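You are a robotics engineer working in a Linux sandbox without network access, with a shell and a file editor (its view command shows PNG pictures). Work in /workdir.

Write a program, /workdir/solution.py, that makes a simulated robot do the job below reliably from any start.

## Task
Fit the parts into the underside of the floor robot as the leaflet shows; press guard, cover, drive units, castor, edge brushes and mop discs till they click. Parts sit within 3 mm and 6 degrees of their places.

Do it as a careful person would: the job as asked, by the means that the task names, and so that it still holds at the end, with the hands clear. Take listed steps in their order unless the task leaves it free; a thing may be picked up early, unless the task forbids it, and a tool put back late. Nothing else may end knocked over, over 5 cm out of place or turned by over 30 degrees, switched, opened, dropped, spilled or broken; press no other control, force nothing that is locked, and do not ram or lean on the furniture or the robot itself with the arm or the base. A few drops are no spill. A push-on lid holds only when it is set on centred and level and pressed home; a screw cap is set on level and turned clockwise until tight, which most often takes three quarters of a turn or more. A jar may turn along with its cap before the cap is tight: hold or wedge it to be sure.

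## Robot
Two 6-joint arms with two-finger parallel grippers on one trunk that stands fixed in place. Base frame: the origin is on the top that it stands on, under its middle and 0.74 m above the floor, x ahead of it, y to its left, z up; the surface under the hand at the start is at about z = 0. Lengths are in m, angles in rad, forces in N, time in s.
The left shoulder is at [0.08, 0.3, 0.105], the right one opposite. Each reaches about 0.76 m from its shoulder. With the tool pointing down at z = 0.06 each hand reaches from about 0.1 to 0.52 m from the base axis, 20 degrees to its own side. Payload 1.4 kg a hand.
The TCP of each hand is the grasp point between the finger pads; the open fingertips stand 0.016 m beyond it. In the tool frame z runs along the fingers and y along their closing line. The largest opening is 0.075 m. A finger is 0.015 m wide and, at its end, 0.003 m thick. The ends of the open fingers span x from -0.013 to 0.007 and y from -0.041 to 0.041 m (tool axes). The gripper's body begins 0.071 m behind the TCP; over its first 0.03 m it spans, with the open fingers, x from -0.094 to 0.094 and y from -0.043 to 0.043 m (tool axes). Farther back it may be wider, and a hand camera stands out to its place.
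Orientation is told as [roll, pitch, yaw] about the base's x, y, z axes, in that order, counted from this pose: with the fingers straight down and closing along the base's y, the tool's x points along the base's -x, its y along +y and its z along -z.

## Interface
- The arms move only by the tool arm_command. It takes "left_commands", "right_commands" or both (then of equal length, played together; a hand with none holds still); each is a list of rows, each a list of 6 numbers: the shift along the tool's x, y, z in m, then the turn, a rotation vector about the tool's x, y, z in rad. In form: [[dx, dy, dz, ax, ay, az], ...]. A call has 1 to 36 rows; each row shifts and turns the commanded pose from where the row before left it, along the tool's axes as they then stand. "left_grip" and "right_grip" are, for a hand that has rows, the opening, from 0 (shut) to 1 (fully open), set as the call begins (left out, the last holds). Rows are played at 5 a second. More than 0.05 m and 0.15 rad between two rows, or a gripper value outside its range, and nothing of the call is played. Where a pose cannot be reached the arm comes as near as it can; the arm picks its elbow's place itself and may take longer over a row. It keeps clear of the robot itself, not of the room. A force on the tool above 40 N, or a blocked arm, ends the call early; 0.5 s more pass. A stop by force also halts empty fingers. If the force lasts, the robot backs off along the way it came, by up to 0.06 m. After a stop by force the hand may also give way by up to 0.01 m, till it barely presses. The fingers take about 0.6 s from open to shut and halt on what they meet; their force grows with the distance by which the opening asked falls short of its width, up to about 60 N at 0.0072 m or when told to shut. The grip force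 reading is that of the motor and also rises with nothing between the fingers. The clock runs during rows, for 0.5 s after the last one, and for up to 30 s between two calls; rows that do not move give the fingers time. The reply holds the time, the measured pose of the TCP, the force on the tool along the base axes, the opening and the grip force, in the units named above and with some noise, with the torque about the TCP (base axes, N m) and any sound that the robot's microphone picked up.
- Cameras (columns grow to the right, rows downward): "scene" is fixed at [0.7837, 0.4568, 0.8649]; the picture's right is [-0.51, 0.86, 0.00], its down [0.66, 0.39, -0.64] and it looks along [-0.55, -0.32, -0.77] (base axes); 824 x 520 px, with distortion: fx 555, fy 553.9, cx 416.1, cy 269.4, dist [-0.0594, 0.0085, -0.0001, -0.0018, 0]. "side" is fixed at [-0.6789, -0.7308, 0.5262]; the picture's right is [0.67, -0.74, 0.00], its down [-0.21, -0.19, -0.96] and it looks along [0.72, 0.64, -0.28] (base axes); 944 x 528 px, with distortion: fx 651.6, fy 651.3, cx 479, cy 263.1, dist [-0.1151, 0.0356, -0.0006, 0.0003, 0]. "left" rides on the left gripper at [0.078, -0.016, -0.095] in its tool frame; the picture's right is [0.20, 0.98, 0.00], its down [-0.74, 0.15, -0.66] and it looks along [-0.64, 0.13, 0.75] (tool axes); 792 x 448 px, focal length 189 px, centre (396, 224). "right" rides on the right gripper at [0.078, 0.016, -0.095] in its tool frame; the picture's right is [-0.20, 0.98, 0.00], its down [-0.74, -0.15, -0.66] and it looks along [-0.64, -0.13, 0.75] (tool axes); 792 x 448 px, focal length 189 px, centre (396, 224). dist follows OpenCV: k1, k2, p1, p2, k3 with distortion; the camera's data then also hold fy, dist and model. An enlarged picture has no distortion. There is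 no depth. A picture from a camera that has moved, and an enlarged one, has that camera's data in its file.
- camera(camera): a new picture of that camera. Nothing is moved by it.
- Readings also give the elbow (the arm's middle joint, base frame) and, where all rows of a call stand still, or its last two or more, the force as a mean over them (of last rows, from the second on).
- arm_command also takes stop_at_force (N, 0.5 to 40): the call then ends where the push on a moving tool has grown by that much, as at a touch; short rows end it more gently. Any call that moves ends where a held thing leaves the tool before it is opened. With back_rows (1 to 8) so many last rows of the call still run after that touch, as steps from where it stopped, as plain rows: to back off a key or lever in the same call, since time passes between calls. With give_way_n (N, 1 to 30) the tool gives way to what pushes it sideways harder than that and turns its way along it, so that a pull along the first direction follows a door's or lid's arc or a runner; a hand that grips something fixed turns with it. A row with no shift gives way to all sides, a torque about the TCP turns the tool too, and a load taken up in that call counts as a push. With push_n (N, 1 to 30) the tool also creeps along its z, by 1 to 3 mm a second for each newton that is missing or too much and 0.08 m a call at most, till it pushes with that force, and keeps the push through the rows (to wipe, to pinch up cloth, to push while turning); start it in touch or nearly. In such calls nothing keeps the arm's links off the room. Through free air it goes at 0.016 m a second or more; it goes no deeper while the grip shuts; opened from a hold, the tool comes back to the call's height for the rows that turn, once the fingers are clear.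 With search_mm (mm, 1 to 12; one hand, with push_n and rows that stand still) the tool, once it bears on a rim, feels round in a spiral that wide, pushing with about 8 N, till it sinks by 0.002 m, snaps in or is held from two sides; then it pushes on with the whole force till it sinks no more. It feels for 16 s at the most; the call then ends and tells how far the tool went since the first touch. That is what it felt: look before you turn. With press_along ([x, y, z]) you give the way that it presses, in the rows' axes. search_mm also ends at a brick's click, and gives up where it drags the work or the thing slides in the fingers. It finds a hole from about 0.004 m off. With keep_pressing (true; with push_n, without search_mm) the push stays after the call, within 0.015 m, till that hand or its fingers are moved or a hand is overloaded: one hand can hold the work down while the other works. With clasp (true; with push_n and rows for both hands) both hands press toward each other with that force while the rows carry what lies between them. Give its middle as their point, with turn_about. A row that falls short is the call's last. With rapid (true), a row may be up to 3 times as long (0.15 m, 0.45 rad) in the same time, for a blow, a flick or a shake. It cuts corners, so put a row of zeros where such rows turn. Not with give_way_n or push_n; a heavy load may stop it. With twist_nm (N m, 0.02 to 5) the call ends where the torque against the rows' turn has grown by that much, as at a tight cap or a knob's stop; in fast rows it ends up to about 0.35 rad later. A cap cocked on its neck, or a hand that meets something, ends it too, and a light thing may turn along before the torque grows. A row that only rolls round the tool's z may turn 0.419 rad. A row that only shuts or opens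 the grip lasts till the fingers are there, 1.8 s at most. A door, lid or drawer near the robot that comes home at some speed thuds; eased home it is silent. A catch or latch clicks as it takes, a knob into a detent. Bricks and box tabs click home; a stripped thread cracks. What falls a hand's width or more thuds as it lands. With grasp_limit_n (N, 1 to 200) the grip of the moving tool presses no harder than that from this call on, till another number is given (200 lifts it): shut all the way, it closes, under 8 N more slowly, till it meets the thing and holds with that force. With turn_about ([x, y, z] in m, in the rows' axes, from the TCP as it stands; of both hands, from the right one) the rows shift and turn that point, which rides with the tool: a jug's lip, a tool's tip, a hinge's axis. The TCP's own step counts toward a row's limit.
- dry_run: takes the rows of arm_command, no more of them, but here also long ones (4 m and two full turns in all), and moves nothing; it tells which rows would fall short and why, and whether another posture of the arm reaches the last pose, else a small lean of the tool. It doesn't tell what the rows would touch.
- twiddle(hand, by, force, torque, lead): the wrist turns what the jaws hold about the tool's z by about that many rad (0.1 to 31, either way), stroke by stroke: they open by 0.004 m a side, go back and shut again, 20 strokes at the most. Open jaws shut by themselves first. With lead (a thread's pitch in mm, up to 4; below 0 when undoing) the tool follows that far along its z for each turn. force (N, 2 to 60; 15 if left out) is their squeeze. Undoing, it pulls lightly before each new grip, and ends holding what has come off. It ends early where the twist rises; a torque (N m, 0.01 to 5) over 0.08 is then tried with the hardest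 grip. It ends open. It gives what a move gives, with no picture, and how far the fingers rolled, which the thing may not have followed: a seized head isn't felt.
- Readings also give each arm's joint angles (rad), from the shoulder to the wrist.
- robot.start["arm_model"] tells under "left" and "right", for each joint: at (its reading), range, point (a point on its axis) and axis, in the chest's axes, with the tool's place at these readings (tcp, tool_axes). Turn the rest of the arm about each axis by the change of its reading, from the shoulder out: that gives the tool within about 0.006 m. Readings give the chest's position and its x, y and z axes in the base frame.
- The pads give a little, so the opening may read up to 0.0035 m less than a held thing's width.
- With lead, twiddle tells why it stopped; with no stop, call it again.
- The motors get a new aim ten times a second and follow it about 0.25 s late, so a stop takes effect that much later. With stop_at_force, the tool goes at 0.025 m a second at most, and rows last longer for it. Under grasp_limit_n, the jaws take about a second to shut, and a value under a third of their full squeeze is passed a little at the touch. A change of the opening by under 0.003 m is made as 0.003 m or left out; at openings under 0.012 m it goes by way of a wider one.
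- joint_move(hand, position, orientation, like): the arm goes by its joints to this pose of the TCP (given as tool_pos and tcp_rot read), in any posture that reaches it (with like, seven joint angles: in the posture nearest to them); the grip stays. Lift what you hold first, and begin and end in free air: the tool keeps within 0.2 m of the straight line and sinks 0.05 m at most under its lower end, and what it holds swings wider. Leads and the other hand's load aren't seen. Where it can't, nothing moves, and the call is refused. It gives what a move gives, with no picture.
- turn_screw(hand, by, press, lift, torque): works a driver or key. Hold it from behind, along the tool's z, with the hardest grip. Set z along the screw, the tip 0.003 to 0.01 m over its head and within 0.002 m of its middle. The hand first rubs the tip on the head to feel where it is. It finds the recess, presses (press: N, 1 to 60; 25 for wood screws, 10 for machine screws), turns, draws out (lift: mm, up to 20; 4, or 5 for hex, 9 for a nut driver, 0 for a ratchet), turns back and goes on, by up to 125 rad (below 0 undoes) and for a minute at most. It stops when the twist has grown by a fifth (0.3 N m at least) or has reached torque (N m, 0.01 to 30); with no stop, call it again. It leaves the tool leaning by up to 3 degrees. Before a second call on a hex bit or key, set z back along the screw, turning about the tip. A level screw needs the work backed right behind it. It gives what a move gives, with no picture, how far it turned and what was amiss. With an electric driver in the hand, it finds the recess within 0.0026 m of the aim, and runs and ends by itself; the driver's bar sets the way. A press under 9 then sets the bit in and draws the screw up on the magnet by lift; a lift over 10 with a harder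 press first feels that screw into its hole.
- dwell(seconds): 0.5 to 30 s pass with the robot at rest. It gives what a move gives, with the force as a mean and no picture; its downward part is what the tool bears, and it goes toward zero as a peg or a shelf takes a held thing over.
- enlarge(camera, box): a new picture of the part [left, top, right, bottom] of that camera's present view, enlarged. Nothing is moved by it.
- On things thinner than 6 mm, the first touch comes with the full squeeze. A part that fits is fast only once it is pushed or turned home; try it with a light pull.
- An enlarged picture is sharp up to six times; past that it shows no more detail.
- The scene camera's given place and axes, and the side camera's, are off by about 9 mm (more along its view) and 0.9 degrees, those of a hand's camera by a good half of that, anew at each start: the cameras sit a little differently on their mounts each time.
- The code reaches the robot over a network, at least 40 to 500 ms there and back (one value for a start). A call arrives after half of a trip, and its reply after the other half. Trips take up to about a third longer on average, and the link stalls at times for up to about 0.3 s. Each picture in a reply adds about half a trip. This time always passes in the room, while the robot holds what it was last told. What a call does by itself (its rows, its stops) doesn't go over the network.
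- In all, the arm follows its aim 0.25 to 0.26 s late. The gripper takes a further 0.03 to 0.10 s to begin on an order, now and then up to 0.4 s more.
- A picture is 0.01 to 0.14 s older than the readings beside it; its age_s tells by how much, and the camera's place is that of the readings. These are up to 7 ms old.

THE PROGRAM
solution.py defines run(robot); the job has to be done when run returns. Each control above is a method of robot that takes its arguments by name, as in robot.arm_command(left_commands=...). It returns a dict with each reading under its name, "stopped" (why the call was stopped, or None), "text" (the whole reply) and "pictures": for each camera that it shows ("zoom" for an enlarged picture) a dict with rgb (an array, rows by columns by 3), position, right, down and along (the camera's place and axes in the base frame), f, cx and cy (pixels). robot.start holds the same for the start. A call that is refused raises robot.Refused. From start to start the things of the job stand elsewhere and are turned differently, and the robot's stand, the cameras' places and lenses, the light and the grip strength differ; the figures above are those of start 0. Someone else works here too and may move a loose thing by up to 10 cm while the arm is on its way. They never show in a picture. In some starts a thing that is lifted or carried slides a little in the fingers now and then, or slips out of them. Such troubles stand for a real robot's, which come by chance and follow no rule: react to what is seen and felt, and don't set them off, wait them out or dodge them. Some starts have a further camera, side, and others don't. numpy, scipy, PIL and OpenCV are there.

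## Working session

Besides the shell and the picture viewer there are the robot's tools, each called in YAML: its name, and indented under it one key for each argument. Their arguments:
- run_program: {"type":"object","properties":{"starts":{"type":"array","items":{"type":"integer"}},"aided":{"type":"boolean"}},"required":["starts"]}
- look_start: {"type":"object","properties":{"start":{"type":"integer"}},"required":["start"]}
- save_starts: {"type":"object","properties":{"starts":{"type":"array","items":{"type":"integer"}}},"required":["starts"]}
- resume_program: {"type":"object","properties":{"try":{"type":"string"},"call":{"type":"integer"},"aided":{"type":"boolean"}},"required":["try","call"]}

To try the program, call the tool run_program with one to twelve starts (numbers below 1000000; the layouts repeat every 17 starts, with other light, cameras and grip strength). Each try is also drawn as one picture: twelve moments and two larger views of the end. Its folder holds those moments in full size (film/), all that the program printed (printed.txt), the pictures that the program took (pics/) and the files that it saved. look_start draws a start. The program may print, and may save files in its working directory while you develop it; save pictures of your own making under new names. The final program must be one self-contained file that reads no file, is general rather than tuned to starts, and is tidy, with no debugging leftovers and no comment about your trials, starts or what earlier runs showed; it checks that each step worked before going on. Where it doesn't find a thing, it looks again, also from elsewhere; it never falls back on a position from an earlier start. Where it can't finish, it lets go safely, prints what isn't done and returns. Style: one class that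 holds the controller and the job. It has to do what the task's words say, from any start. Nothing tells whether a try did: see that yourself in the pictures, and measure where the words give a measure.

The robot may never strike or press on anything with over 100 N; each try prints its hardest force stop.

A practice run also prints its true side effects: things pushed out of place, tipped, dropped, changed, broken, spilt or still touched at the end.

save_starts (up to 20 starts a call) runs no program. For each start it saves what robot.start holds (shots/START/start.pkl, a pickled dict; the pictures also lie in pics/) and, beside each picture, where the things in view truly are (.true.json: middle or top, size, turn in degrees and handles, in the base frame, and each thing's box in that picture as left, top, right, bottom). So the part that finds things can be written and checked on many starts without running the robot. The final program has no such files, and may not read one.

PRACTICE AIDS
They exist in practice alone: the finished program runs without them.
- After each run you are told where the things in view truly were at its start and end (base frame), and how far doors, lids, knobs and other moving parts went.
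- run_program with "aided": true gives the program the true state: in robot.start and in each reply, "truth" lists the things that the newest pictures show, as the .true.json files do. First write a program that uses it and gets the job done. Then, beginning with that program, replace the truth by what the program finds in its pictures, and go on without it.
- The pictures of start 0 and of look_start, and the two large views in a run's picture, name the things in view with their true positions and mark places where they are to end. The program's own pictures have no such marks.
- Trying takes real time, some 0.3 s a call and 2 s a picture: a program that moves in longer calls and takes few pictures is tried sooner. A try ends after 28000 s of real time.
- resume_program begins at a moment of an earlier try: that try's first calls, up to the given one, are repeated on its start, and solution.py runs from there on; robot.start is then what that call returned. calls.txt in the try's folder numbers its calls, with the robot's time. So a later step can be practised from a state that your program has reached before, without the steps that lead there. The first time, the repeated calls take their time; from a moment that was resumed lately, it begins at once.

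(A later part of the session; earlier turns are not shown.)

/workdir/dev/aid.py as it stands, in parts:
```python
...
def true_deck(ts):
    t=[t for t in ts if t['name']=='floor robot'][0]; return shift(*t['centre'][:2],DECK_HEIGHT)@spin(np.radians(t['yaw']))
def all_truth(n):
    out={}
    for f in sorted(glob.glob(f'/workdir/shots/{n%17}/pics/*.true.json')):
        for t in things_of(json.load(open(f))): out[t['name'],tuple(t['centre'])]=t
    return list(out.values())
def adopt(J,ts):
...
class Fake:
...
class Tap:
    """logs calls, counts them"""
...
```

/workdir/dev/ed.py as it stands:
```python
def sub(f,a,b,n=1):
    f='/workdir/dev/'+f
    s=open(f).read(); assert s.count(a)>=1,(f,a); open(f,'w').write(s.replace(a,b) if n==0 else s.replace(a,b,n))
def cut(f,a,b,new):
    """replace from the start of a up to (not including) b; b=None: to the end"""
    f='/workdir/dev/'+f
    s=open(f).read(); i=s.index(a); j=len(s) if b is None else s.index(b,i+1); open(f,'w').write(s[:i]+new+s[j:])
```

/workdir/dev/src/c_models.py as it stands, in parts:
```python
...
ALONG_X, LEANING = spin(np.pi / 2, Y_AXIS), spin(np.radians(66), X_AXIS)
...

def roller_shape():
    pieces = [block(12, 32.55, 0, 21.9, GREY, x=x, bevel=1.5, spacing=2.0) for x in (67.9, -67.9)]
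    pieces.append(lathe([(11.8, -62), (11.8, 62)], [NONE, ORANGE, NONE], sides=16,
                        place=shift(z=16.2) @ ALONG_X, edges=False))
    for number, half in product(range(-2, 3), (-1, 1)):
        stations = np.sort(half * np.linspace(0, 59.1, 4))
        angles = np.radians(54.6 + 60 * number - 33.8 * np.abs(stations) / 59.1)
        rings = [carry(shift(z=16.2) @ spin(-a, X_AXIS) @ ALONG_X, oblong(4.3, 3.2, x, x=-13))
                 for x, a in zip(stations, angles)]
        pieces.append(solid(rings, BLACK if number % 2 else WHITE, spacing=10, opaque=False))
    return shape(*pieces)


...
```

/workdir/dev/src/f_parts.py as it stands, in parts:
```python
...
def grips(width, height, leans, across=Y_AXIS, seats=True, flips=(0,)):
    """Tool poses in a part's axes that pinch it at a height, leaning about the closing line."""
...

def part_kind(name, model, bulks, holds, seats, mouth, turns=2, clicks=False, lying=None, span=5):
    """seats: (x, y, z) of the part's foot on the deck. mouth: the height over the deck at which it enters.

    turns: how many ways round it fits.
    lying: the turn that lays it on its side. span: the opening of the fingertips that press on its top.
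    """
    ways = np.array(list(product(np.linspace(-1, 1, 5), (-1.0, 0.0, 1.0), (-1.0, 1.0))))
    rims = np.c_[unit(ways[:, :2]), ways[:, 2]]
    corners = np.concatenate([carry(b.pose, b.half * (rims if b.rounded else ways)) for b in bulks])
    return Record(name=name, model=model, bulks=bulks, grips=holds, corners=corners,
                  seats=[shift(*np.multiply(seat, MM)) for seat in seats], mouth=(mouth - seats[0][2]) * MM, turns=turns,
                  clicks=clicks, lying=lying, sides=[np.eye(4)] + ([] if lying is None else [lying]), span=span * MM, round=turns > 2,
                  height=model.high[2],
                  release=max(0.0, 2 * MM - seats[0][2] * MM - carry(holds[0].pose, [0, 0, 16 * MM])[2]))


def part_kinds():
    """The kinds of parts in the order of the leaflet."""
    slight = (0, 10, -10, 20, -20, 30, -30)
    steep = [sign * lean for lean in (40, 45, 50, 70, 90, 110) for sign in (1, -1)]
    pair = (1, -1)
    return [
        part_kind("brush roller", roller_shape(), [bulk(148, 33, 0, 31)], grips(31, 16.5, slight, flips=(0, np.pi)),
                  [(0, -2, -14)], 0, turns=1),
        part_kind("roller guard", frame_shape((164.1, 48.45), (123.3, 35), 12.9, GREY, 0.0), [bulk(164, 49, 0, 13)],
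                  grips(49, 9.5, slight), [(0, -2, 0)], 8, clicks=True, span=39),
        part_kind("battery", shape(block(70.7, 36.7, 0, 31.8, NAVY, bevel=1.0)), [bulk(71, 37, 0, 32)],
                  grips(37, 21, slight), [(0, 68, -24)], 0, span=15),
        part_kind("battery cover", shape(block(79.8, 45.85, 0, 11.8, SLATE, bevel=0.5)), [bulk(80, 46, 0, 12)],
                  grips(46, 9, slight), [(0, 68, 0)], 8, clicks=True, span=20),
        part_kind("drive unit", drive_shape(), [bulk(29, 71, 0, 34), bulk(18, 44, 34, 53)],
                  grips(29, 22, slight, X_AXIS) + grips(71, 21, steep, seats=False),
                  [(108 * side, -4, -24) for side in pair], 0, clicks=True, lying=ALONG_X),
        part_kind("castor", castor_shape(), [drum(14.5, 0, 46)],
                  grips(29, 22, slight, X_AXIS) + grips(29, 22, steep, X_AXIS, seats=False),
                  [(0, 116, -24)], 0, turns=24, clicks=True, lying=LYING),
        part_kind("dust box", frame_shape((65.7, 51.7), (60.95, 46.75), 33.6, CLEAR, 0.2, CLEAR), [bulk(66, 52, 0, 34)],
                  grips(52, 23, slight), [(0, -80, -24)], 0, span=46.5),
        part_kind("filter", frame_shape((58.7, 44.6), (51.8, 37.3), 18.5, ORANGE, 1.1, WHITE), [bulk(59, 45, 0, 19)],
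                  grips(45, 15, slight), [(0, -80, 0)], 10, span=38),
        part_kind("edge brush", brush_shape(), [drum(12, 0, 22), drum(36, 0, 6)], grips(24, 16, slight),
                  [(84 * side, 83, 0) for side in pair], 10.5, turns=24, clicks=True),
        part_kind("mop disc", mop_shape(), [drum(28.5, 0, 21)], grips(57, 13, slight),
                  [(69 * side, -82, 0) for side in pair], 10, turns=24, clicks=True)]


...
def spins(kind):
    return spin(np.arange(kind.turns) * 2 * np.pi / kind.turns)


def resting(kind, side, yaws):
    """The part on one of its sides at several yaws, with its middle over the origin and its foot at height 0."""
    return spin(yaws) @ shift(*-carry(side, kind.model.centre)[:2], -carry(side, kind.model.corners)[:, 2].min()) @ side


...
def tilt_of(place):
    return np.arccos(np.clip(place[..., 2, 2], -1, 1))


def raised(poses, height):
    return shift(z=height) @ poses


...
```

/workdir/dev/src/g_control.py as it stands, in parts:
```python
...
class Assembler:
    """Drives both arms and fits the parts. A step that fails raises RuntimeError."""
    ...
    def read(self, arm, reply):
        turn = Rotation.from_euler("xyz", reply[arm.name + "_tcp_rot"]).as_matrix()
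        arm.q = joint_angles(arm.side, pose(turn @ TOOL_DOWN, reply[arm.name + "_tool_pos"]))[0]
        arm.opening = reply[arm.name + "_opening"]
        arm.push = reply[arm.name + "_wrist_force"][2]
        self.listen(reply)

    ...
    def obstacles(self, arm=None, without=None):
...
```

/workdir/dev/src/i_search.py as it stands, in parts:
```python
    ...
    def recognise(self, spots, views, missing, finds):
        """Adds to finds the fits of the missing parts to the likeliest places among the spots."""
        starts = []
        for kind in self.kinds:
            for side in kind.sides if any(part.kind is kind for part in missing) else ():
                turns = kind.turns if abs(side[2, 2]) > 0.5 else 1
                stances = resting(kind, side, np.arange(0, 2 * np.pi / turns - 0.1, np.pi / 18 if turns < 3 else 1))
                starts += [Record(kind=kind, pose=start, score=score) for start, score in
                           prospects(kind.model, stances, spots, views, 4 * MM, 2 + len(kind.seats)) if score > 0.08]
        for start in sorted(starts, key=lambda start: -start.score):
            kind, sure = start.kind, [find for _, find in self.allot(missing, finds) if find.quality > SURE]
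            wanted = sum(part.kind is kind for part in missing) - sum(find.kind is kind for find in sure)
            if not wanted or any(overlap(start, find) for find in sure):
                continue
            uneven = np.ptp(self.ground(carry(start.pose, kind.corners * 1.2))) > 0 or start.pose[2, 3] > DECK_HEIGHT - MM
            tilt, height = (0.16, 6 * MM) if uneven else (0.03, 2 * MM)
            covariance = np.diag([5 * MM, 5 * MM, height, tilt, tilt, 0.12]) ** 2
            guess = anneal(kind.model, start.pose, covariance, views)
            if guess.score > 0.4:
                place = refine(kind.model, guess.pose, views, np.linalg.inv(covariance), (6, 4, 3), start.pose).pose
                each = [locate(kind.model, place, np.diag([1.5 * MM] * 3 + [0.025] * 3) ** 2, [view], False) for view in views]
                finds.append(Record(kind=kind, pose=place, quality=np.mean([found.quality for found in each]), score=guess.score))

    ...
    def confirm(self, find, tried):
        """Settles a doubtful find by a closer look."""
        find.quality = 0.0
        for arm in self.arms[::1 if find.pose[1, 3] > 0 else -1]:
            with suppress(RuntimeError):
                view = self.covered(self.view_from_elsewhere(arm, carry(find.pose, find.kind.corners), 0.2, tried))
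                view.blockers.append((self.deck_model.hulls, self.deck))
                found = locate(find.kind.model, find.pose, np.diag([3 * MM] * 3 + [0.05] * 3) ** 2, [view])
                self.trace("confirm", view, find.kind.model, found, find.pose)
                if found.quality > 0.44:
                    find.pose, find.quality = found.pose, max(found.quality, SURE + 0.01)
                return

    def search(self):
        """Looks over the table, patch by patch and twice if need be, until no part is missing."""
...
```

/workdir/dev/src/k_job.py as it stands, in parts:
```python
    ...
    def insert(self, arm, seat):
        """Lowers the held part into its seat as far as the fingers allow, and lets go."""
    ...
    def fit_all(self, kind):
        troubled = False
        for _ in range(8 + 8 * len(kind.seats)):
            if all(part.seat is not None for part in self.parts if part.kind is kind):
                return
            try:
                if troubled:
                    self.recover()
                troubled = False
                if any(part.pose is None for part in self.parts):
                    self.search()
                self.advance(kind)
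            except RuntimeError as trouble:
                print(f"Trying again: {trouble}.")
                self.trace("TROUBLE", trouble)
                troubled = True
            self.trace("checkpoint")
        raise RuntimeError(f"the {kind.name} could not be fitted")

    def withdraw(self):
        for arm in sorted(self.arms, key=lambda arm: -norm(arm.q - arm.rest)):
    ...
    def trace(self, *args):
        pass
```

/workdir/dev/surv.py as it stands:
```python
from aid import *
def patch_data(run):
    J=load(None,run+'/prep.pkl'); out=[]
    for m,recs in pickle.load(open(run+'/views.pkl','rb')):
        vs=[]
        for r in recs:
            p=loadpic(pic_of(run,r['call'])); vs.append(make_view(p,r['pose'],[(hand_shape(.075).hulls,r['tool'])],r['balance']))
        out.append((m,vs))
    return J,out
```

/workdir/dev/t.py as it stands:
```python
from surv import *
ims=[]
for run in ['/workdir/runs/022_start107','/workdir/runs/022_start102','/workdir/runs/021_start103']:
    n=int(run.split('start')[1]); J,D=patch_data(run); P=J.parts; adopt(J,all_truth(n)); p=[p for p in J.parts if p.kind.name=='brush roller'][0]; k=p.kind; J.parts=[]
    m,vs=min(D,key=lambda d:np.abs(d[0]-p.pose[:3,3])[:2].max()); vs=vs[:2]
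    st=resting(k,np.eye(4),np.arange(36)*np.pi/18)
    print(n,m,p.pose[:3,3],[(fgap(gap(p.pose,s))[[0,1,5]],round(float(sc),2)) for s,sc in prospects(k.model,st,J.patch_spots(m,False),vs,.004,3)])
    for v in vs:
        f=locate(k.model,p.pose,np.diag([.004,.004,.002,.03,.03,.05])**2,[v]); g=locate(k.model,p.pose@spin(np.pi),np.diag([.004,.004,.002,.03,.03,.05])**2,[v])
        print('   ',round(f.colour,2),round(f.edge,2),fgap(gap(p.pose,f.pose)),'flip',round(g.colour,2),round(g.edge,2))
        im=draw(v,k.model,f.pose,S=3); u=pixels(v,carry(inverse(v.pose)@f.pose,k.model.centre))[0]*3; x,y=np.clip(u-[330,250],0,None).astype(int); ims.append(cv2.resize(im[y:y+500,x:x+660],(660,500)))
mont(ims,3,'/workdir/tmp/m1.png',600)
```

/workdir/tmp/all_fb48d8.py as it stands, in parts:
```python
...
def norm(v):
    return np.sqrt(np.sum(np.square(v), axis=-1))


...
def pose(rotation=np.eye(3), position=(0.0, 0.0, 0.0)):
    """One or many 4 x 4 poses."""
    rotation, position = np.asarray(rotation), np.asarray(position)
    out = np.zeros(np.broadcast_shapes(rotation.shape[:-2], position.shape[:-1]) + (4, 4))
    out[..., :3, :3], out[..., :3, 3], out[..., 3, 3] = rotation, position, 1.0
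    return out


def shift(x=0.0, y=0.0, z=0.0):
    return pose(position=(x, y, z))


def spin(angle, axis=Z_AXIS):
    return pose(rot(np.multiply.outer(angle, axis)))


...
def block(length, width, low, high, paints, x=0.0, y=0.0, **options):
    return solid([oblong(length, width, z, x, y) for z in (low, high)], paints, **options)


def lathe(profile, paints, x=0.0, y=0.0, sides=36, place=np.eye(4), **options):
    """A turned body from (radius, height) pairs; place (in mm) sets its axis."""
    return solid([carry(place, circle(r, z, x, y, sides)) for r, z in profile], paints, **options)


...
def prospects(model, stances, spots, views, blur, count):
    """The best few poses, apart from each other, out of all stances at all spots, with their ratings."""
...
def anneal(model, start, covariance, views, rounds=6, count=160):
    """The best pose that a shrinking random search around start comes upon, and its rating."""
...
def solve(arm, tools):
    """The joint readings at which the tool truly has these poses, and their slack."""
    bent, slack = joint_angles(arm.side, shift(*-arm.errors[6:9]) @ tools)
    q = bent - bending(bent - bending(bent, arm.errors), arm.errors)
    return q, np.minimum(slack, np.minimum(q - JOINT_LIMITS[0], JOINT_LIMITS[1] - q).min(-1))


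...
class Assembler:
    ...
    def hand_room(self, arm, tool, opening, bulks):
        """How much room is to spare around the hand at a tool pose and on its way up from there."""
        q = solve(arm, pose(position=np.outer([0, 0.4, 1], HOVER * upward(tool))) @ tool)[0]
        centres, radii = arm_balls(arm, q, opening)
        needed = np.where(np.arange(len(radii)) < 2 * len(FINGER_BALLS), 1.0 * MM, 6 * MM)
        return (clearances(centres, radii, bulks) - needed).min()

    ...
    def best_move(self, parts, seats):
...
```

```bash
cd /workdir/dev; grep -E "^>>|^ +part" ../runs/019_start0/log.txt | awk '/^>>/{printf "\n%s %s: ",$3,$4} /^ +part/{printf "%s/%s ",$3,$7}'; echo; python - <<'E'
from ed import *
sub('src/c_models.py','''def roller_shape():
    pieces = [block(12, 32.55, 0, 21.9, GREY, x=x, bevel=1.5, spacing=2.0) for x in (67.9, -67.9)]
    pieces.append(lathe([(11.8, -62), (11.8, 62)], [NONE, ORANGE, NONE], sides=16,
                        place=shift(z=16.2) @ ALONG_X, edges=False))
    for number, half in product(range(-2, 3), (-1, 1)):''','''def roller_shape(vanes=True):
    pieces = [block(12, 32.55, 0, 21.9, GREY, x=x, bevel=1.5, spacing=2.0) for x in (67.9, -67.9)]
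    core = [(11.8, -62), (11.8, 62)] if vanes else [(13.5, x) for x in (-62, -31, 0, 31, 62)]
    pieces.append(lathe(core, [NONE] + [ORANGE] * (len(core) - 1) + [NONE], sides=16,
                        place=shift(z=16.2) @ ALONG_X, edges=not vanes))
    for number, half in product(range(-2, 3), (-1, 1)) if vanes else ():''')
sub('src/f_parts.py','clicks=False, lying=None, span=5):','clicks=False, lying=None, span=5, sketch=None):')
sub('src/f_parts.py','Record(name=name, model=model,','Record(name=name, model=model, sketch=sketch or model,')
sub('src/f_parts.py','sides=[np.eye(4)] + ([] if lying is None else [lying]),','sides=[np.eye(4)] + [spin(np.pi)] * (turns == 1) + [lying] * (lying is not None),')
sub('src/f_parts.py','[(0, -2, -14)], 0, turns=1)','[(0, -2, -14)], 0, turns=1, sketch=roller_shape(vanes=False))')
sub('src/i_search.py','''                turns = kind.turns if abs(side[2, 2]) > 0.5 else 1
                stances = resting(kind, side, np.arange(0, 2 * np.pi / turns - 0.1, np.pi / 18 if turns < 3 else 1))
''','''                count = 36 if abs(side[2, 2]) < 0.5 else 1 if kind.round else 18
                stances = resting(kind, side, np.arange(count) * np.pi / 18)
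''')
sub('src/i_search.py','prospects(kind.model, stances','prospects(kind.sketch, stances')
sub('src/i_search.py','guess = anneal(kind.model, start.pose','guess = anneal(kind.sketch, start.pose')
E
sed -i 's/np.arange(36)\*np.pi/np.arange(18)*np.pi/; s/prospects(k.model/prospects(k.sketch/' t.py; python t.py | grep -v flip
```

```text
brush roller: 0.54/0.77 0.60/0.81 0.52/0.82 0.53/0.81 0.50/0.81 0.58/0.79 
roller guard: 0.82/0.95 0.81/0.95 0.73/0.91 0.74/0.94 0.73/0.93 0.73/0.94 0.74/0.94 0.76/0.90 
battery left: 0.57/0.94 0.57/0.94 0.54/0.88 0.43/0.86 0.43/0.87 0.41/0.85 0.46/0.91 
battery cover: 0.71/0.91 0.53/0.88 0.45/0.86 0.48/0.91 0.50/0.91 0.51/0.90 0.69/0.91 
drive unit: 0.73/0.89 0.70/0.91 0.65/0.87 0.73/0.90 0.75/0.90 0.75/0.89 0.77/0.91 
drive unit: 0.67/0.94 0.66/0.94 0.72/0.93 0.66/0.93 
drive unit: 0.71/0.92 0.68/0.94 0.56/0.93 0.70/0.85 
drive unit: 0.73/0.91 0.71/0.91 0.74/0.90 
107 [0.55 0.13 0.  ] [0.45 0.04 0.01] [(array([ -4.1,   3.1, 179.5]), 0.49), (array([  19.9,   11.1, -160.5]), 0.17), (array([  11.9,  -20.9, -100.5]), 0.16)]
102 [0.56 0.55 0.  ] [0.46 0.44 0.01] [(array([-2.2, -0.4, -0.7]), 0.42), (array([21.8, 15.6, 19.3]), 0.15), (array([-18.2,  47.6,  29.3]), 0.13)]
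103 [0.56 0.23 0.  ] [0.5  0.19 0.01] [(array([ -5.5,   2. , 178.4]), 0.43), (array([-45.5,  42. , 128.7]), 0.16), (array([ -21.5,    2. , -150.6]), 0.16)]
```

```bash
cd /workdir/dev; python - <<'E'
from ed import *
sub('src/i_search.py','if found.quality > 0.44:','if found.quality > 0.38 and found.edge > 0.65:')
E
cd ..; cat > solution.py <<'E'
import sys; sys.path.insert(0,'/workdir/dev')
from aid import *
def run(robot):
    t0=time.time(); J=Assembler(Tap(robot)); J.run(); print('real',round(time.time()-t0))
E
cp solution.py dev/stub_full.py
```

```text
(no output)
```

run_program:
  starts: [102,103]

```text
start 102: the program crashed; ended at 393 s after 102 calls; force stops 0; side effects: none; picture: runs/023_start102/film.png
truly, at the start (base frame, m): floor robot middle [0.343, 0.17, 0.049], turned -90.0 degrees; brush roller middle [0.455, 0.416, 0.028], turned 101.0 degrees; battery pack middle [0.292, 0.421, 0.028], turned 178.0 degrees; dust box middle [0.33, -0.04, 0.029], turned -90.0 degrees; filter cassette middle [0.485, -0.18, 0.022], turned -17.0 degrees; roller guard middle [0.375, 0.44, 0.019], turned -90.0 degrees; battery cover middle [0.195, 0.39, 0.018], turned 149.0 degrees; drive unit middle [0.435, -0.02, 0.039], turned -90.0 degrees; edge brush middle [0.287, 0.5, 0.023], turned -90.0 degrees; mop disc middle [0.144, -0.072, 0.011], turned -118.0 degrees; drive unit middle [0.427, -0.09, 0.026], turned 44.0 degrees; edge brush middle [0.207, 0.534, 0.023], turned -81.0 degrees; mop disc middle [0.256, -0.038, 0.023], turned -6.0 degrees; ball castor middle [0.382, -0.191, 0.026], turned -141.0 degrees; floor robot board middle [0.335, 0.17, 0.006], turned -90.0 degrees; floor robot leaflet middle [0.612, 0.173, 0.133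], turned -91.0 degrees
truly, at the end (base frame, m): floor robot middle [0.343, 0.17, 0.049], turned -90.0 degrees; brush roller middle [0.455, 0.416, 0.028], turned 101.0 degrees; battery pack middle [0.292, 0.421, 0.028], turned 178.0 degrees; dust box middle [0.33, -0.04, 0.029], turned -90.0 degrees; filter cassette middle [0.485, -0.18, 0.022], turned -17.0 degrees; roller guard middle [0.375, 0.44, 0.019], turned -90.0 degrees; battery cover middle [0.195, 0.39, 0.018], turned 149.0 degrees; drive unit middle [0.435, -0.02, 0.039], turned -90.0 degrees; edge brush middle [0.287, 0.5, 0.023], turned -90.0 degrees; mop disc middle [0.144, -0.072, 0.011], turned -118.0 degrees; drive unit middle [0.427, -0.09, 0.026], turned 44.0 degrees; edge brush middle [0.207, 0.534, 0.023], turned -81.0 degrees; mop disc middle [0.256, -0.038, 0.023], turned -6.0 degrees; ball castor middle [0.382, -0.191, 0.026], turned -141.0 degrees; floor robot board middle [0.335, 0.17, 0.006], turned -90.0 degrees; floor robot leaflet middle [0.612, 0.173, 0.133], turned -91.0 degrees
Traceback (most recent call last):
  File "solution.py", line 4, in run
    t0=time.time(); J=Assembler(Tap(robot)); J.run(); print('real',round(time.time()-t0))
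                                             ~~~~~^^
  File "/workdir/dev/../tmp/all_58e5ae.py", line 1722, in run
    self.fit_all(kind)
    ~~~~~~~~~~~~^^^^^^
  File "/workdir/dev/../tmp/all_58e5ae.py", line 1701, in fit_all
    self.search()
    ~~~~~~~~~~~^^
  File "/workdir/dev/../tmp/all_58e5ae.py", line 1359, in search
    self.trace("found", part.kind.name, fmt(part.pose), round(find.quality, 2))
                                        ^^^
NameError: name 'fmt' is not defined

start 103: the program crashed; ended at 446 s after 121 calls; force stops 0; side effects: none; picture: runs/023_start103/film.png
truly, at the start (base frame, m): floor robot middle [0.337, -0.132, 0.049], turned -91.0 degrees; brush roller middle [0.5, 0.19, 0.025], turned -109.0 degrees; battery pack middle [0.297, 0.083, 0.028], turned -91.0 degrees; dust box middle [0.334, -0.329, 0.029], turned -179.0 degrees; filter cassette middle [0.454, -0.394, 0.022], turned -27.0 degrees; roller guard middle [0.373, 0.137, 0.019], turned -91.0 degrees; battery cover middle [0.167, 0.085, 0.017], turned 18.0 degrees; drive unit middle [0.426, -0.324, 0.039], turned -91.0 degrees; edge brush middle [0.293, 0.221, 0.023], turned -118.0 degrees; mop disc middle [0.223, -0.467, 0.023], turned -178.0 degrees; drive unit middle [0.495, -0.511, 0.024], turned -9.0 degrees; edge brush middle [0.186, 0.249, 0.023], turned 122.0 degrees; mop disc middle [0.137, -0.443, 0.011], turned 72.0 degrees; ball castor middle [0.309, -0.425, 0.026], turned 59.0 degrees; floor robot board middle [0.329, -0.132, 0.006], turned -91.0 degrees
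truly, at the end (base frame, m): floor robot middle [0.337, -0.132, 0.049], turned -91.0 degrees; brush roller middle [0.5, 0.19, 0.025], turned -109.0 degrees; battery pack middle [0.297, 0.083, 0.028], turned -91.0 degrees; dust box middle [0.334, -0.329, 0.029], turned -179.0 degrees; filter cassette middle [0.454, -0.394, 0.022], turned -27.0 degrees; roller guard middle [0.373, 0.137, 0.019], turned -91.0 degrees; battery cover middle [0.167, 0.085, 0.017], turned 18.0 degrees; drive unit middle [0.426, -0.324, 0.039], turned -91.0 degrees; edge brush middle [0.293, 0.221, 0.023], turned -118.0 degrees; mop disc middle [0.223, -0.467, 0.023], turned -178.0 degrees; drive unit middle [0.495, -0.511, 0.024], turned -9.0 degrees; edge brush middle [0.186, 0.249, 0.023], turned 122.0 degrees; mop disc middle [0.137, -0.443, 0.011], turned 72.0 degrees; ball castor middle [0.309, -0.425, 0.026], turned 59.0 degrees; floor robot board middle [0.329, -0.132, 0.006], turned -91.0 degrees; floor robot leaflet middle [0.605, -0.13, 0.133], turned -90.0 degrees
Traceback (most recent call last):
  File "solution.py", line 4, in run
    t0=time.time(); J=Assembler(Tap(robot)); J.run(); print('real',round(time.time()-t0))
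                                             ~~~~~^^
  File "/workdir/dev/../tmp/all_58e5ae.py", line 1722, in run
    self.fit_all(kind)
    ~~~~~~~~~~~~^^^^^^
  File "/workdir/dev/../tmp/all_58e5ae.py", line 1701, in fit_all
    self.search()
    ~~~~~~~~~~~^^
  File "/workdir/dev/../tmp/all_58e5ae.py", line 1359, in search
    self.trace("found", part.kind.name, fmt(part.pose), round(find.quality, 2))
                                        ^^^
NameError: name 'fmt' is not defined
```

```bash
cd /workdir/dev; python - <<'E'
from ed import *
sub('src/i_search.py','fmt(part.pose), round(find.quality, 2))','(part.pose[:3, 3] * 1e3).round(), round(np.degrees(tilt_of(part.pose))), round(find.quality, 2))')
sub('src/k_job.py','''                    self.search()
''','''                    self.trace("checkpoint")
                    self.search()
                    self.trace("checkpoint")
''')
E
cat > chk.py <<'E'
import ast,builtins,glob,symtable,sys,re
src=open(sys.argv[1]).read() if sys.argv[1:] else ''.join(open(f).read() for f in sorted(glob.glob('/workdir/dev/src/*.py')))
top=symtable.symtable(src,'x','exec'); G={s.get_name() for s in top.get_symbols() if s.is_assigned() or s.is_imported() or s.is_namespace()}
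used=set()
def walk(t):
    for s in t.get_symbols():
        if s.is_global() and s.is_referenced():
            used.add(s.get_name())
            if s.get_name() not in G and not hasattr(builtins,s.get_name()): print('undefined',s.get_name(),'in',t.get_name())
    for c in t.get_children(): walk(c)
walk(top)
meth=set(re.findall(r'^    def (\w+)',src,re.M)); attrs=set(re.findall(r'self\.(\w+)',src)); sets=set(re.findall(r'self\.(\w+)(?= =| \|=|,.* = )',src))
print('unknown attrs',attrs-meth-sets,'unused',(G-used)|(meth-attrs-{'__init__','run'}),'lines',src.count('\n'),'long',sum(len(l)>120 and 'self.trace' not in l for l in src.split('\n')))
E
python chk.py; grep -E "^>>|confirm|robot" ../runs/023_start103/log.txt | cut -c1-250
```

```text
unknown attrs set() unused {'jacobian', 'misfit', 'between', 'section', 'swing', 'Assembler'} lines 1732 long 20
    robot q 0.59 c 0.59 e 0.77 s 0.84 n 400 [0. 0. 0. 0. 0. 0.]
>> 64 patch 0 [0.32 0.21 0.  ] 2 [('battery', 0.71), ('edge brus', 0.71), ('roller gu', 0.69)]
>> 70 patch 1 [ 0.3  -0.51  0.  ] 2 [('castor', 0.73), ('mop disc', 0.72), ('battery', 0.71), ('edge brus', 0.71), ('filter', 0.7), ('roller gu', 0.69)]
>> 76 patch 2 [ 0.31 -0.27  0.  ] 2 [('castor', 0.73), ('mop disc', 0.72), ('battery', 0.71), ('edge brus', 0.71), ('filter', 0.7), ('roller gu', 0.69), ('dust box', 0.65), ('drive uni', 0.51)]
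>> 82 patch 3 [ 0.31 -0.03  0.  ] 2 [('castor', 0.73), ('mop disc', 0.72), ('battery', 0.71), ('edge brus', 0.71), ('filter', 0.7), ('roller gu', 0.69), ('dust box', 0.65), ('drive uni', 0.51)]
>> 86 patch 4 [0.1  0.22 0.  ] 2 [('castor', 0.73), ('mop disc', 0.72), ('battery', 0.71), ('edge brus', 0.71), ('filter', 0.7), ('edge brus', 0.69), ('roller gu', 0.69), ('dust box', 0.65), ('battery c', 0.56), ('drive uni', 0.51)]
>> 92 patch 5 [ 0.08 -0.5   0.  ] 2 [('castor', 0.73), ('mop disc', 0.72), ('battery', 0.71), ('edge brus', 0.71), ('filter', 0.7), ('mop disc', 0.69), ('edge brus', 0.69), ('roller gu', 0.69), ('dust box', 0.65), ('battery c', 0.56), ('drive uni', 0
>> 96 patch 6 [ 0.09 -0.26  0.  ] 2 [('castor', 0.73), ('mop disc', 0.72), ('battery', 0.71), ('edge brus', 0.71), ('filter', 0.7), ('mop disc', 0.69), ('edge brus', 0.69), ('roller gu', 0.69), ('dust box', 0.65), ('battery c', 0.56), ('drive uni', 0
>> 101 patch 7 [ 0.09 -0.02  0.  ] 2 [('castor', 0.73), ('mop disc', 0.72), ('battery', 0.71), ('edge brus', 0.71), ('battery c', 0.71), ('filter', 0.7), ('mop disc', 0.69), ('edge brus', 0.69), ('roller gu', 0.69), ('dust box', 0.65), ('drive uni', 
>> 107 patch 8 [0.54 0.2  0.  ] 2 [('castor', 0.73), ('mop disc', 0.72), ('battery', 0.71), ('edge brus', 0.71), ('battery c', 0.71), ('filter', 0.7), ('mop disc', 0.69), ('edge brus', 0.69), ('roller gu', 0.69), ('dust box', 0.65), ('brush rol', 0.5
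    confirm q 0.37 c 0.54 e 0.51 s 0.49 n 135 [11.7 -7.2  1.9 -2.7  0.4  3.6]
>> 115 patch 9 [ 0.52 -0.52  0.  ] 2 [('drive uni', 0.81), ('castor', 0.73), ('mop disc', 0.72), ('battery', 0.71), ('edge brus', 0.71), ('battery c', 0.71), ('filter', 0.7), ('mop disc', 0.69), ('edge brus', 0.69), ('roller gu', 0.69), ('dust box', 
    confirm q 0.79 c 0.70 e 0.94 s 0.90 n 68 [ 6.  -1.4 -1.8 -0.8  0.4 -1.8]
    confirm q 0.57 c 0.61 e 0.74 s 0.62 n 220 [-5.5 -0.9 -0.3  0.7  2.7 -1.6]
```

run_program:
  starts: [102,103]

```text
start 102: the program ran to its end; ended at 1627 s after 798 calls; force stops 0; side effects: none; picture: runs/024_start102/film.png
truly, at the start (base frame, m): floor robot middle [0.343, 0.17, 0.049], turned -90.0 degrees; brush roller middle [0.455, 0.416, 0.028], turned 101.0 degrees; battery pack middle [0.292, 0.421, 0.028], turned 178.0 degrees; dust box middle [0.33, -0.04, 0.029], turned -90.0 degrees; filter cassette middle [0.485, -0.18, 0.022], turned -17.0 degrees; roller guard middle [0.375, 0.44, 0.019], turned -90.0 degrees; battery cover middle [0.195, 0.39, 0.018], turned 149.0 degrees; drive unit middle [0.435, -0.02, 0.039], turned -90.0 degrees; edge brush middle [0.287, 0.5, 0.023], turned -90.0 degrees; mop disc middle [0.144, -0.072, 0.011], turned -118.0 degrees; drive unit middle [0.427, -0.09, 0.026], turned 44.0 degrees; edge brush middle [0.207, 0.534, 0.023], turned -81.0 degrees; mop disc middle [0.256, -0.038, 0.023], turned -6.0 degrees; ball castor middle [0.382, -0.191, 0.026], turned -141.0 degrees; floor robot board middle [0.335, 0.17, 0.006], turned -90.0 degrees; floor robot leaflet middle [0.612, 0.173, 0.133], turned -91.0 degrees
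truly, at the end (base frame, m): floor robot middle [0.343, 0.17, 0.049], turned -90.0 degrees; brush roller middle [0.341, 0.17, 0.076], turned -90.0 degrees; battery pack middle [0.411, 0.17, 0.066], turned -90.0 degrees; dust box middle [0.263, 0.17, 0.067], turned -90.0 degrees; filter cassette middle [0.264, 0.17, 0.084], turned 90.0 degrees; roller guard middle [0.341, 0.17, 0.081], turned 90.0 degrees; battery cover middle [0.411, 0.17, 0.08], turned -90.0 degrees; drive unit middle [0.339, 0.278, 0.077], turned -90.0 degrees; edge brush middle [0.433, 0.09, 0.085], turned 118.0 degrees; mop disc middle [0.261, 0.101, 0.085], turned -179.0 degrees; drive unit middle [0.339, 0.062, 0.077], turned 90.0 degrees; edge brush middle [0.421, 0.26, 0.085], turned -141.0 degrees; mop disc middle [0.261, 0.239, 0.085], turned 82.0 degrees; ball castor middle [0.459, 0.17, 0.073], turned -117.0 degrees; floor robot board middle [0.335, 0.17, 0.006], turned -90.0 degrees
Trying again: the drive unit is not where it was.
Trying again: the drive unit is not held as it should be.
All parts are fitted.
real 898

start 103: the program ran to its end; ended at 494 s after 173 calls; force stops 0; side effects: none; picture: runs/024_start103/film.png
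truly, at the start (base frame, m): floor robot middle [0.337, -0.132, 0.049], turned -91.0 degrees; brush roller middle [0.5, 0.19, 0.025], turned -109.0 degrees; battery pack middle [0.297, 0.083, 0.028], turned -91.0 degrees; dust box middle [0.334, -0.329, 0.029], turned -179.0 degrees; filter cassette middle [0.454, -0.394, 0.022], turned -27.0 degrees; roller guard middle [0.373, 0.137, 0.019], turned -91.0 degrees; battery cover middle [0.167, 0.085, 0.017], turned 18.0 degrees; drive unit middle [0.426, -0.324, 0.039], turned -91.0 degrees; edge brush middle [0.293, 0.221, 0.023], turned -118.0 degrees; mop disc middle [0.223, -0.467, 0.023], turned -178.0 degrees; drive unit middle [0.495, -0.511, 0.024], turned -9.0 degrees; edge brush middle [0.186, 0.249, 0.023], turned 122.0 degrees; mop disc middle [0.137, -0.443, 0.011], turned 72.0 degrees; ball castor middle [0.309, -0.425, 0.026], turned 59.0 degrees; floor robot board middle [0.329, -0.132, 0.006], turned -91.0 degrees
truly, at the end (base frame, m): floor robot middle [0.337, -0.132, 0.049], turned -91.0 degrees; brush roller middle [0.5, 0.19, 0.025], turned -109.0 degrees; battery pack middle [0.297, 0.083, 0.028], turned -91.0 degrees; dust box middle [0.334, -0.329, 0.029], turned -179.0 degrees; filter cassette middle [0.454, -0.394, 0.022], turned -27.0 degrees; roller guard middle [0.373, 0.137, 0.019], turned -91.0 degrees; battery cover middle [0.167, 0.085, 0.017], turned 18.0 degrees; drive unit middle [0.426, -0.324, 0.039], turned -91.0 degrees; edge brush middle [0.293, 0.221, 0.023], turned -118.0 degrees; mop disc middle [0.223, -0.467, 0.023], turned -178.0 degrees; drive unit middle [0.495, -0.511, 0.024], turned -9.0 degrees; edge brush middle [0.186, 0.249, 0.023], turned 122.0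 degrees; mop disc middle [0.137, -0.443, 0.011], turned 72.0 degrees; ball castor middle [0.309, -0.425, 0.026], turned 59.0 degrees
Trying again: no arm can bring the brush roller to its place.
Trying again: no arm can bring the brush roller to its place.
Trying again: no arm can bring the brush roller to its place.
Trying again: no arm can bring the brush roller to its place.
Trying again: no arm can bring the brush roller to its place.
Trying again: no arm can bring the brush roller to its place.
Trying again: no arm can bring the brush roller to its place.
Trying again: no arm can bring the brush roller to its place.
Trying again: no arm can bring the brush roller to its place.
Trying again: no arm can bring the brush roller to its place.
Trying again: no arm can bring the brush roller to its place.
Trying again: no arm can bring the brush roller to its place.
Trying again: no arm can bring the brush roller to its place.
Trying again: no arm can bring the brush roller to its place.
Trying again: no arm can bring the brush roller to its place.
Trying again: no arm can bring the brush roller to its place.
Stopping: the brush roller could not be fitted.
Not fitted: brush roller, roller guard, battery, battery cover, drive unit, drive unit, castor, dust box, filter, edge brush, edge brush, mop disc, mop disc.
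real 249
```

```bash
cd /workdir; grep -E "^ ?>|heard|left the|stopped|^ +part" runs/024_start102/log.txt | grep -vE "miss|patch|found" | sed -E 's/arm_command.*heard/heard/; s/ +/ /g' | awk '/^ part/{printf "%s/%s ",$3,$7; next} /^>>/{printf "\n%s | ",$0; next} {printf "%s | ",$0}' | cut -c1-520
```

```text
>> 102 brush roller left lean 10 total 1.2 from [459. 425. 10.] tilt 1 to seat | 0.59/0.80 0.61/0.81 0.55/0.81 0.55/0.80 0.53/0.78 0.54/0.80  > 135 dipped [-0.1 0.9 -4.4 0.4 1.4 0.4] |  > 136 down [-0.7 0.6 -3.4 0.2 0.4 0. ] | 0.56/0.76  > 140 seated [-0.4 0.2 0.6 0. 0.6 0. ] | 
>> 140 roller guard left lean -10 total 1.3 from [379. 451. 10.] tilt 0 to seat | 0.85/0.92 0.83/0.92 0.81/0.92 0.73/0.86 0.78/0.92  > 165 dipped [-0.8 -0.6 0.9 0.2 0.3 -0.4] | 0.81/0.93 0.79/0.92  > 179 dipped [0.6 0.1 0.8 0.3 0.1 0.1] |  > 184 down [-0.2 0.2 1.7 0. -0.2 -0. ] | 188 heard: snap | 0.85/0.92  > 193 seated [-0.2 1.1 1.3 -0.1 0.1 0.1] | 
>> 193 battery left lean 10 total 1.3 from [295. 433. 11.] tilt 1 to seat | 0.60/0.94 0.63/0.94 0.64/0.93 0.58/0.91 0.57/0.90 0.57/0.90 0.57/0.90  > 231 dipped [ 0.1 0.3 -5.5 0.2 1.1 0.2] |  > 232 down [ 0.2 0.4 -3.7 0.1 0.2 0. ] | 0.52/0.90  > 236 seated [-0.4 -0.1 -1.6 0.1 0. 0.2] | 
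>> 236 battery cover left lean 10 total 1.5 from [199. 402. 10.] tilt 4 to seat | 0.65/0.87 0.57/0.86 0.54/0.85 0.42/0.82 0.43/0.81  > 260 dipped [ 1. -0.4 -3.2 0.5 0.8 0.2] | 0.43/0.81  > 266 dipped [-1.3 0.2 -3.6 0.6 2. -0.1] | 0.43/0.82  > 273 dipped [-0.6 0.3 -1.4 0.6 1.4 -0.1] |  > 276 down [-0.6 1.8 -1.4 0.2 0.5 0.1] | 279 heard: snap | 0.64/0.92  > 284 seated [-0.3 0.5 -1.3 1. -0.1 0.1] | 
>> 284 drive unit left lean -20 total 1.6 from [434. -9. 10.] tilt 1 to seat | 0.69/0.86 0.66/0.87 0.61/0.84 0.74/0.89 0.73/0.91 0.73/0.89  > 317 dipped [-0.1 -0.5 -4.9 0.3 1.4 0.1] |  > 318 down [-0.1 -0.2 -3.9 -0.1 0.2 0.2] | 0.73/0.85  > 322 seated [-0.3 -0.2 1.5 0.3 -0.2 0.1] | 333 heard: snap | 0.78/0.92  > 338 seated [-0.3 -0. 0.4 -0.2 -0.6 0.1] | 
>> 338 drive unit right lean -90 total 4.8 from [409. -97. 22.] tilt 88 to [ 253. -143. 27.] tilt 90 | 0.34/0.40 0.34/0.41 0.31/0.36 0.49/0.65 0.49/0.65 0.48/0.65 
>> 362 drive unit left lean 45 total 3.7 from [ 253. -143. 27.] tilt 90 to [270. 360. 12.] tilt 0 | 0.21/0.48 
>> 367 TROUBLE the drive unit is not where it was | 
>> 377 drive unit right lean 90 total 4.7 from [ 269. -165. 23.] tilt 90 to [ 240. -134. 27.] tilt 90 | 0.76/0.91 0.74/0.91 
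>> 388 TROUBLE the drive unit is not held as it should be | 
>> 402 drive unit left lean 40 total 3.5 from [ 277. -154. 22.] tilt 84 to [300. 400. 12.] tilt 0 | 0.70/0.92 0.53/0.94 0.58/0.94 0.78/0.91 
>> 429 drive unit left lean -10 total 1.2 from [300. 400. 12.] tilt 0 to seat | 0.71/0.92 0.69/0.91 0.73/0.89 0.70/0.90 0.71/0.89  > 456 dipped [ 0.3 0.1 -2.9 0.3 0.7 -0.2] |  > 459 down [-0.5 0.4 -4.1 0.3 0.5 0.1] | 0.79/0.92  > 463 seated [-0.6 -0.2 1.4 -0.1 -0.4 -0.4] | 475 heard: snap | 0.76/0.91  > 480 seated [-0.2 0.1 -0.1 -0.1 -0.7 -0.2] | 
>> 480 castor right lean 45 total 3.8 from [ 395. -168. 29.] tilt 87 to [240. 40. 12.] tilt 0 | 0.56/0.73 0.54/0.73 0.45/0.70 0.64/0.73 
>> 502 castor left lean -20 total 1.4 from [240. 40. 12.] tilt 0 to seat | 0.56/0.67 0.51/0.78 0.32/0.73 0.56/0.78 0.51/0.76  > 527 dipped [ 0.3 1.1 -1. 0. 0.6 0. ] |  > 531 down [-0.7 -0.1 -3.3 -0.2 0.7 -0.1] | 0.65/0.72  > 535 seated [-1. 0. 2.4 0.1 -0.7 -0. ] | 544 heard: snap | 0.64/0.69 0.61/0.67  > 550 seated [-0.9 0. 1.3 0.2 -0.3 -0. ] | 
>> 550 dust box left lean 0 total 1.3 from [327. -40. 12.] tilt 6 to seat | 0.67/0.89 0.70/0.89 0.71/0.84 0.60/0.81 0.62/0.84  > 571 dipped [ 0.1 -0.2 -5.9 1.1 1.4 0.2] |  > 572 down [ 0.3 -0.7 -4. 0.2 0.4 -0. ] | 0.65/0.94  > 576 seated [ 0.2 0.3 -0.3 0.1 0.1 0. ] | 
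>> 576 filter right lean -30 total 2.8 from [ 478. -171. 12.] tilt 2 to seat | 0.67/0.94 0.64/0.93 0.60/0.93 0.64/0.92 0.65/0.93 0.62/0.93 0.65/0.94  > 616 dipped [ 0.4 1.4 -0.7 0.3 0.7 0.4] |  > 619 down [-0.4 1.2 2. 0.3 0.3 0.3] | 0.71/0.93  > 623 seated [ 0.7 0. 0.1 0.1 -0. 0.1] | 
>> 623 edge brush left lean -10 total 1.2 from [219. 547. 14.] tilt 1 to seat | 0.60/0.91 0.56/0.89 0.53/0.82 0.60/0.83 0.57/0.82 0.55/0.84  > 656 dipped [-0.1 -0.3 -4.5 0.2 1.1 0. ] |  > 659 down [-0.2 -0.2 0.8 -0. 0.3 0.1] | 663 heard: snap | 0.68/0.86  > 668 seated [ 0. 0.1 0.1 -0.1 -0.1 -0. ] | 
>> 668 edge brush left lean -20 total 1.4 from [299. 511. 12.] tilt 1 to seat | 0.79/0.91 0.77/0.91 0.63/0.87 0.58/0.86 0.60/0.89  > 695 dipped [ 0.6 0.5 -1. -0.1 0.5 0.3] |  > 698 down [ 0.8 0.7 0.9 -0.4 -0.1 0.3] | 702 heard: snap | 0.74/0.92  > 707 seated [ 0.1 -0.3 -0.1 0. 0. -0. ] | 
>> 707 mop disc left lean -10 total 1.1 from [140. -60. 3.] tilt 2 to seat | 0.74/0.92 0.71/0.92 0.66/0.93 0.67/0.91 0.63/0.94 0.66/0.94  > 740 dipped [ 1.4 0.6 -3.9 0.9 1. 0.1] |  > 743 down [ 2. 0.9 1.2 -0.6 -0.5 0.2] | 746 heard: snap | 0.75/0.95  > 751 seated [ 0.3 -0.1 -0.2 -0.1 -0.1 0. ] | 
>> 751 mop disc left lean -10 total 1.1 from [255. -26. 11.] tilt 1 to seat | 0.62/0.90 0.62/0.90 0.49/0.92 0.74/0.92 0.72/0.91 0.72/0.89  > 786 dipped [ 0.3 1.3 -6.5 0.6 2.3 0.2] |  > 787 down [ 0.8 1. 0.7 -0.1 -0.3 0.1] | 791 heard: snap | 0.79/0.90  > 796 seated [ 0.3 -0.2 -0.2 -0. -0.2 0. ] | 
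```

View /workdir/runs/024_start102/film.png

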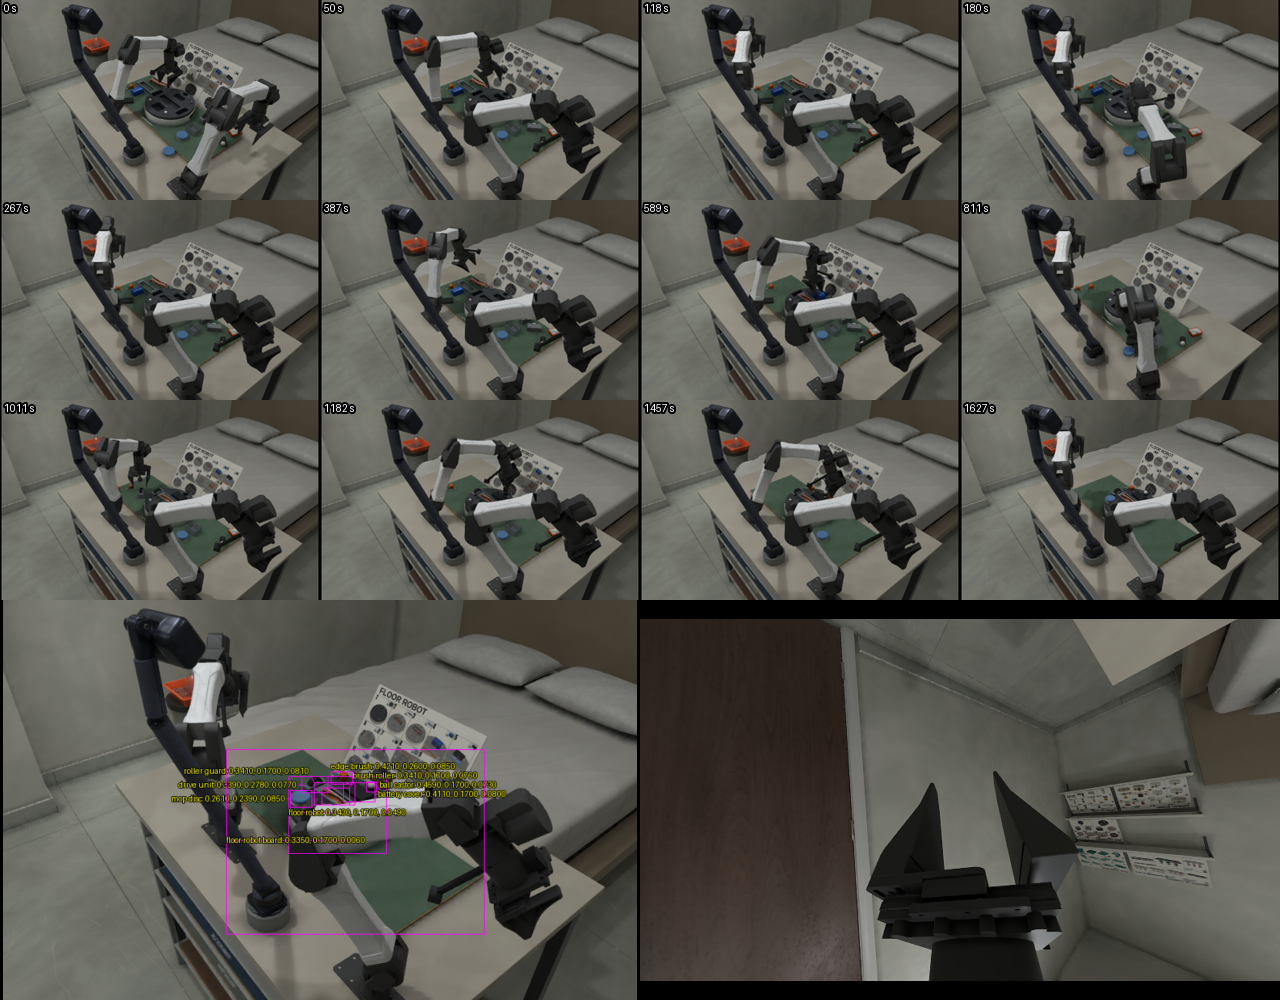

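```bash
cd /workdir/dev; cat > plantest.py <<'E'
from aid import *
import sys
def setup(n):
    J=Assembler(Fake(n)); ts=all_truth(n); J.deck=true_deck(ts); adopt(J,ts)
    for t in ts:
        if 'leaflet' in t['name']: J.leaflet=shift(*t['centre'][:2])@spin(np.radians(t['yaw']))@shift(y=-.096)
    for a in J.arms: a.q=a.rest
    return J
def why(J,part):
    k=part.kind; bulks=J.obstacles(without=part); out=[]
    for a in J.arms:
        tools=part.pose@spins(k)[:,None]@np.array([g.pose for g in k.grips]); tools=tools.reshape(-1,4,4)
        sl=np.minimum(*(solve(a,raised(tools,h))[1] for h in (0,HOVER))); ok=np.flatnonzero((sl>0)&(tools[:,2,2]<-.3))
        rs=[(min(J.hand_room(a,tools[i],min(k.grips[i%len(k.grips)].width+e,.075),bulks) for e in (0,.012)),i) for i in ok]
        rs.sort(reverse=True)
        out.append(f'{a.name} maxslack {np.nanmax(sl):.2f} n {len(ok)} '+str([(round(r*1e3),round(np.degrees(k.grips[i%len(k.grips)].lean)),round(np.degrees(np.arccos(-tools[i,2,2]))),round(float(sl[i]),2)) for r,i in rs[:3]]))
    return out
if __name__=='__main__':
  for n in map(int,sys.argv[1:]):
    J=setup(n); line=[]; t0=time.time()
    for k in J.kinds:
        cnt=0
        while True:
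            loose=[p for p in J.parts if p.kind is k and p.seat is None]
            if not loose: break
            taken=[p.seat[:3,3] for p in J.parts if p.kind is k and p.seat is not None]; seats=[s for s in k.seats if all(norm(s[:3,3]-t)>MM for t in taken)]
            try:
                m=J.best_move(loose,seats); cnt+=1
                if cnt>10: raise RuntimeError('loop')
                if m.part.kind is not k: line.append('aside:'+m.part.kind.name)
                if m.seat is None: m.part.pose=m.stand@m.way
                else: m.part.seat=m.seat@m.way; m.part.pose=J.deck@m.part.seat
            except RuntimeError as e:
                p=loose[0]; print('  FAIL',n,k.name,(p.pose[:3,3]*1e3).round(),round(np.degrees(tilt_of(p.pose))),*why(J,p)); p.seat=seats[0]; p.pose=J.deck@p.seat
        line.append(str(cnt))
    print(n,' '.join(line),round(time.time()-t0),'s',flush=True)
E
python plantest.py 0 1 2 3 4 5 6 7 8 > /workdir/tmp/o1 & python plantest.py 9 10 11 12 13 14 15 16 > /workdir/tmp/o2; wait; cat /workdir/tmp/o1 /workdir/tmp/o2
```

```text
0 1 1 1 1 4 2 1 1 2 2 5 s
  FAIL 1 brush roller [498. 190.   9.] 9 left maxslack -0.18 n 0 [] right maxslack -0.12 n 0 []
1 0 1 1 1 4 3 1 1 2 2 9 s
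2 1 1 1 1 4 3 1 1 2 2 8 s
3 2 1 1 1 3 3 1 1 2 2 6 s
  FAIL 4 battery cover [ 20. 159.   0.] 0 left maxslack 0.48 n 7 [(-25, 0, 0, 0.42), (-39, -10, 10, 0.48), (-42, 10, 10, 0.33)] right maxslack 0.31 n 3 [(-40, -10, 10, 0.11), (-56, -20, 20, 0.23), (-58, -30, 30, 0.31)]
4 1 1 1 0 4 2 1 1 2 3 4 s
  FAIL 5 castor [ 611. -547.   14.] 90 left maxslack -0.12 n 0 [] right maxslack 0.42 n 14 [(-3, 90, 30, 0.1), (-7, 90, 45, 0.18), (-7, -90, 45, 0.15)]
5 1 1 1 1 4 0 1 1 2 2 5 s
  FAIL 6 brush roller [496. 512.  10.] 8 left maxslack -0.31 n 0 [] right maxslack -0.12 n 0 []
6 0 1 1 1 6 3 1 1 2 2 13 s
  FAIL 7 drive unit [ 485. -489.   22.] 90 left maxslack -0.12 n 0 [] right maxslack 0.16 n 1 [(-6, -110, 20, 0.16)]
  FAIL 7 filter [ 316. -623.   11.] 21 left maxslack -0.27 n 0 [] right maxslack -0.13 n 0 []
7 2 1 1 1 2 3 1 0 2 2 9 s
8 2 1 1 1 6 3 1 1 2 2 10 s
9 1 1 1 1 4 2 1 1 2 2 10 s
10 1 1 1 1 4 2 1 1 2 2 8 s
  FAIL 11 brush roller [501. 521.   9.] 7 left maxslack -0.30 n 0 [] right maxslack -0.12 n 0 []
11 0 1 1 1 3 3 1 1 2 2 7 s
12 2 1 1 1 4 3 1 1 2 2 12 s
13 1 1 1 1 6 2 1 1 2 2 12 s
14 1 1 1 1 3 2 1 1 2 2 5 s
15 1 1 1 1 5 2 1 1 2 2 5 s
  FAIL 16 brush roller [495. 107.  11.] 18 left maxslack 0.02 n 1 [(13, -30, 22, 0.02)] right maxslack -0.35 n 0 []
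  FAIL 16 drive unit [ 444. -609.   23.] 90 left maxslack -0.12 n 0 [] right maxslack 0.02 n 1 [(7, -110, 20, 0.02)]
16 0 1 1 1 3 3 1 1 2 2 12 s
```

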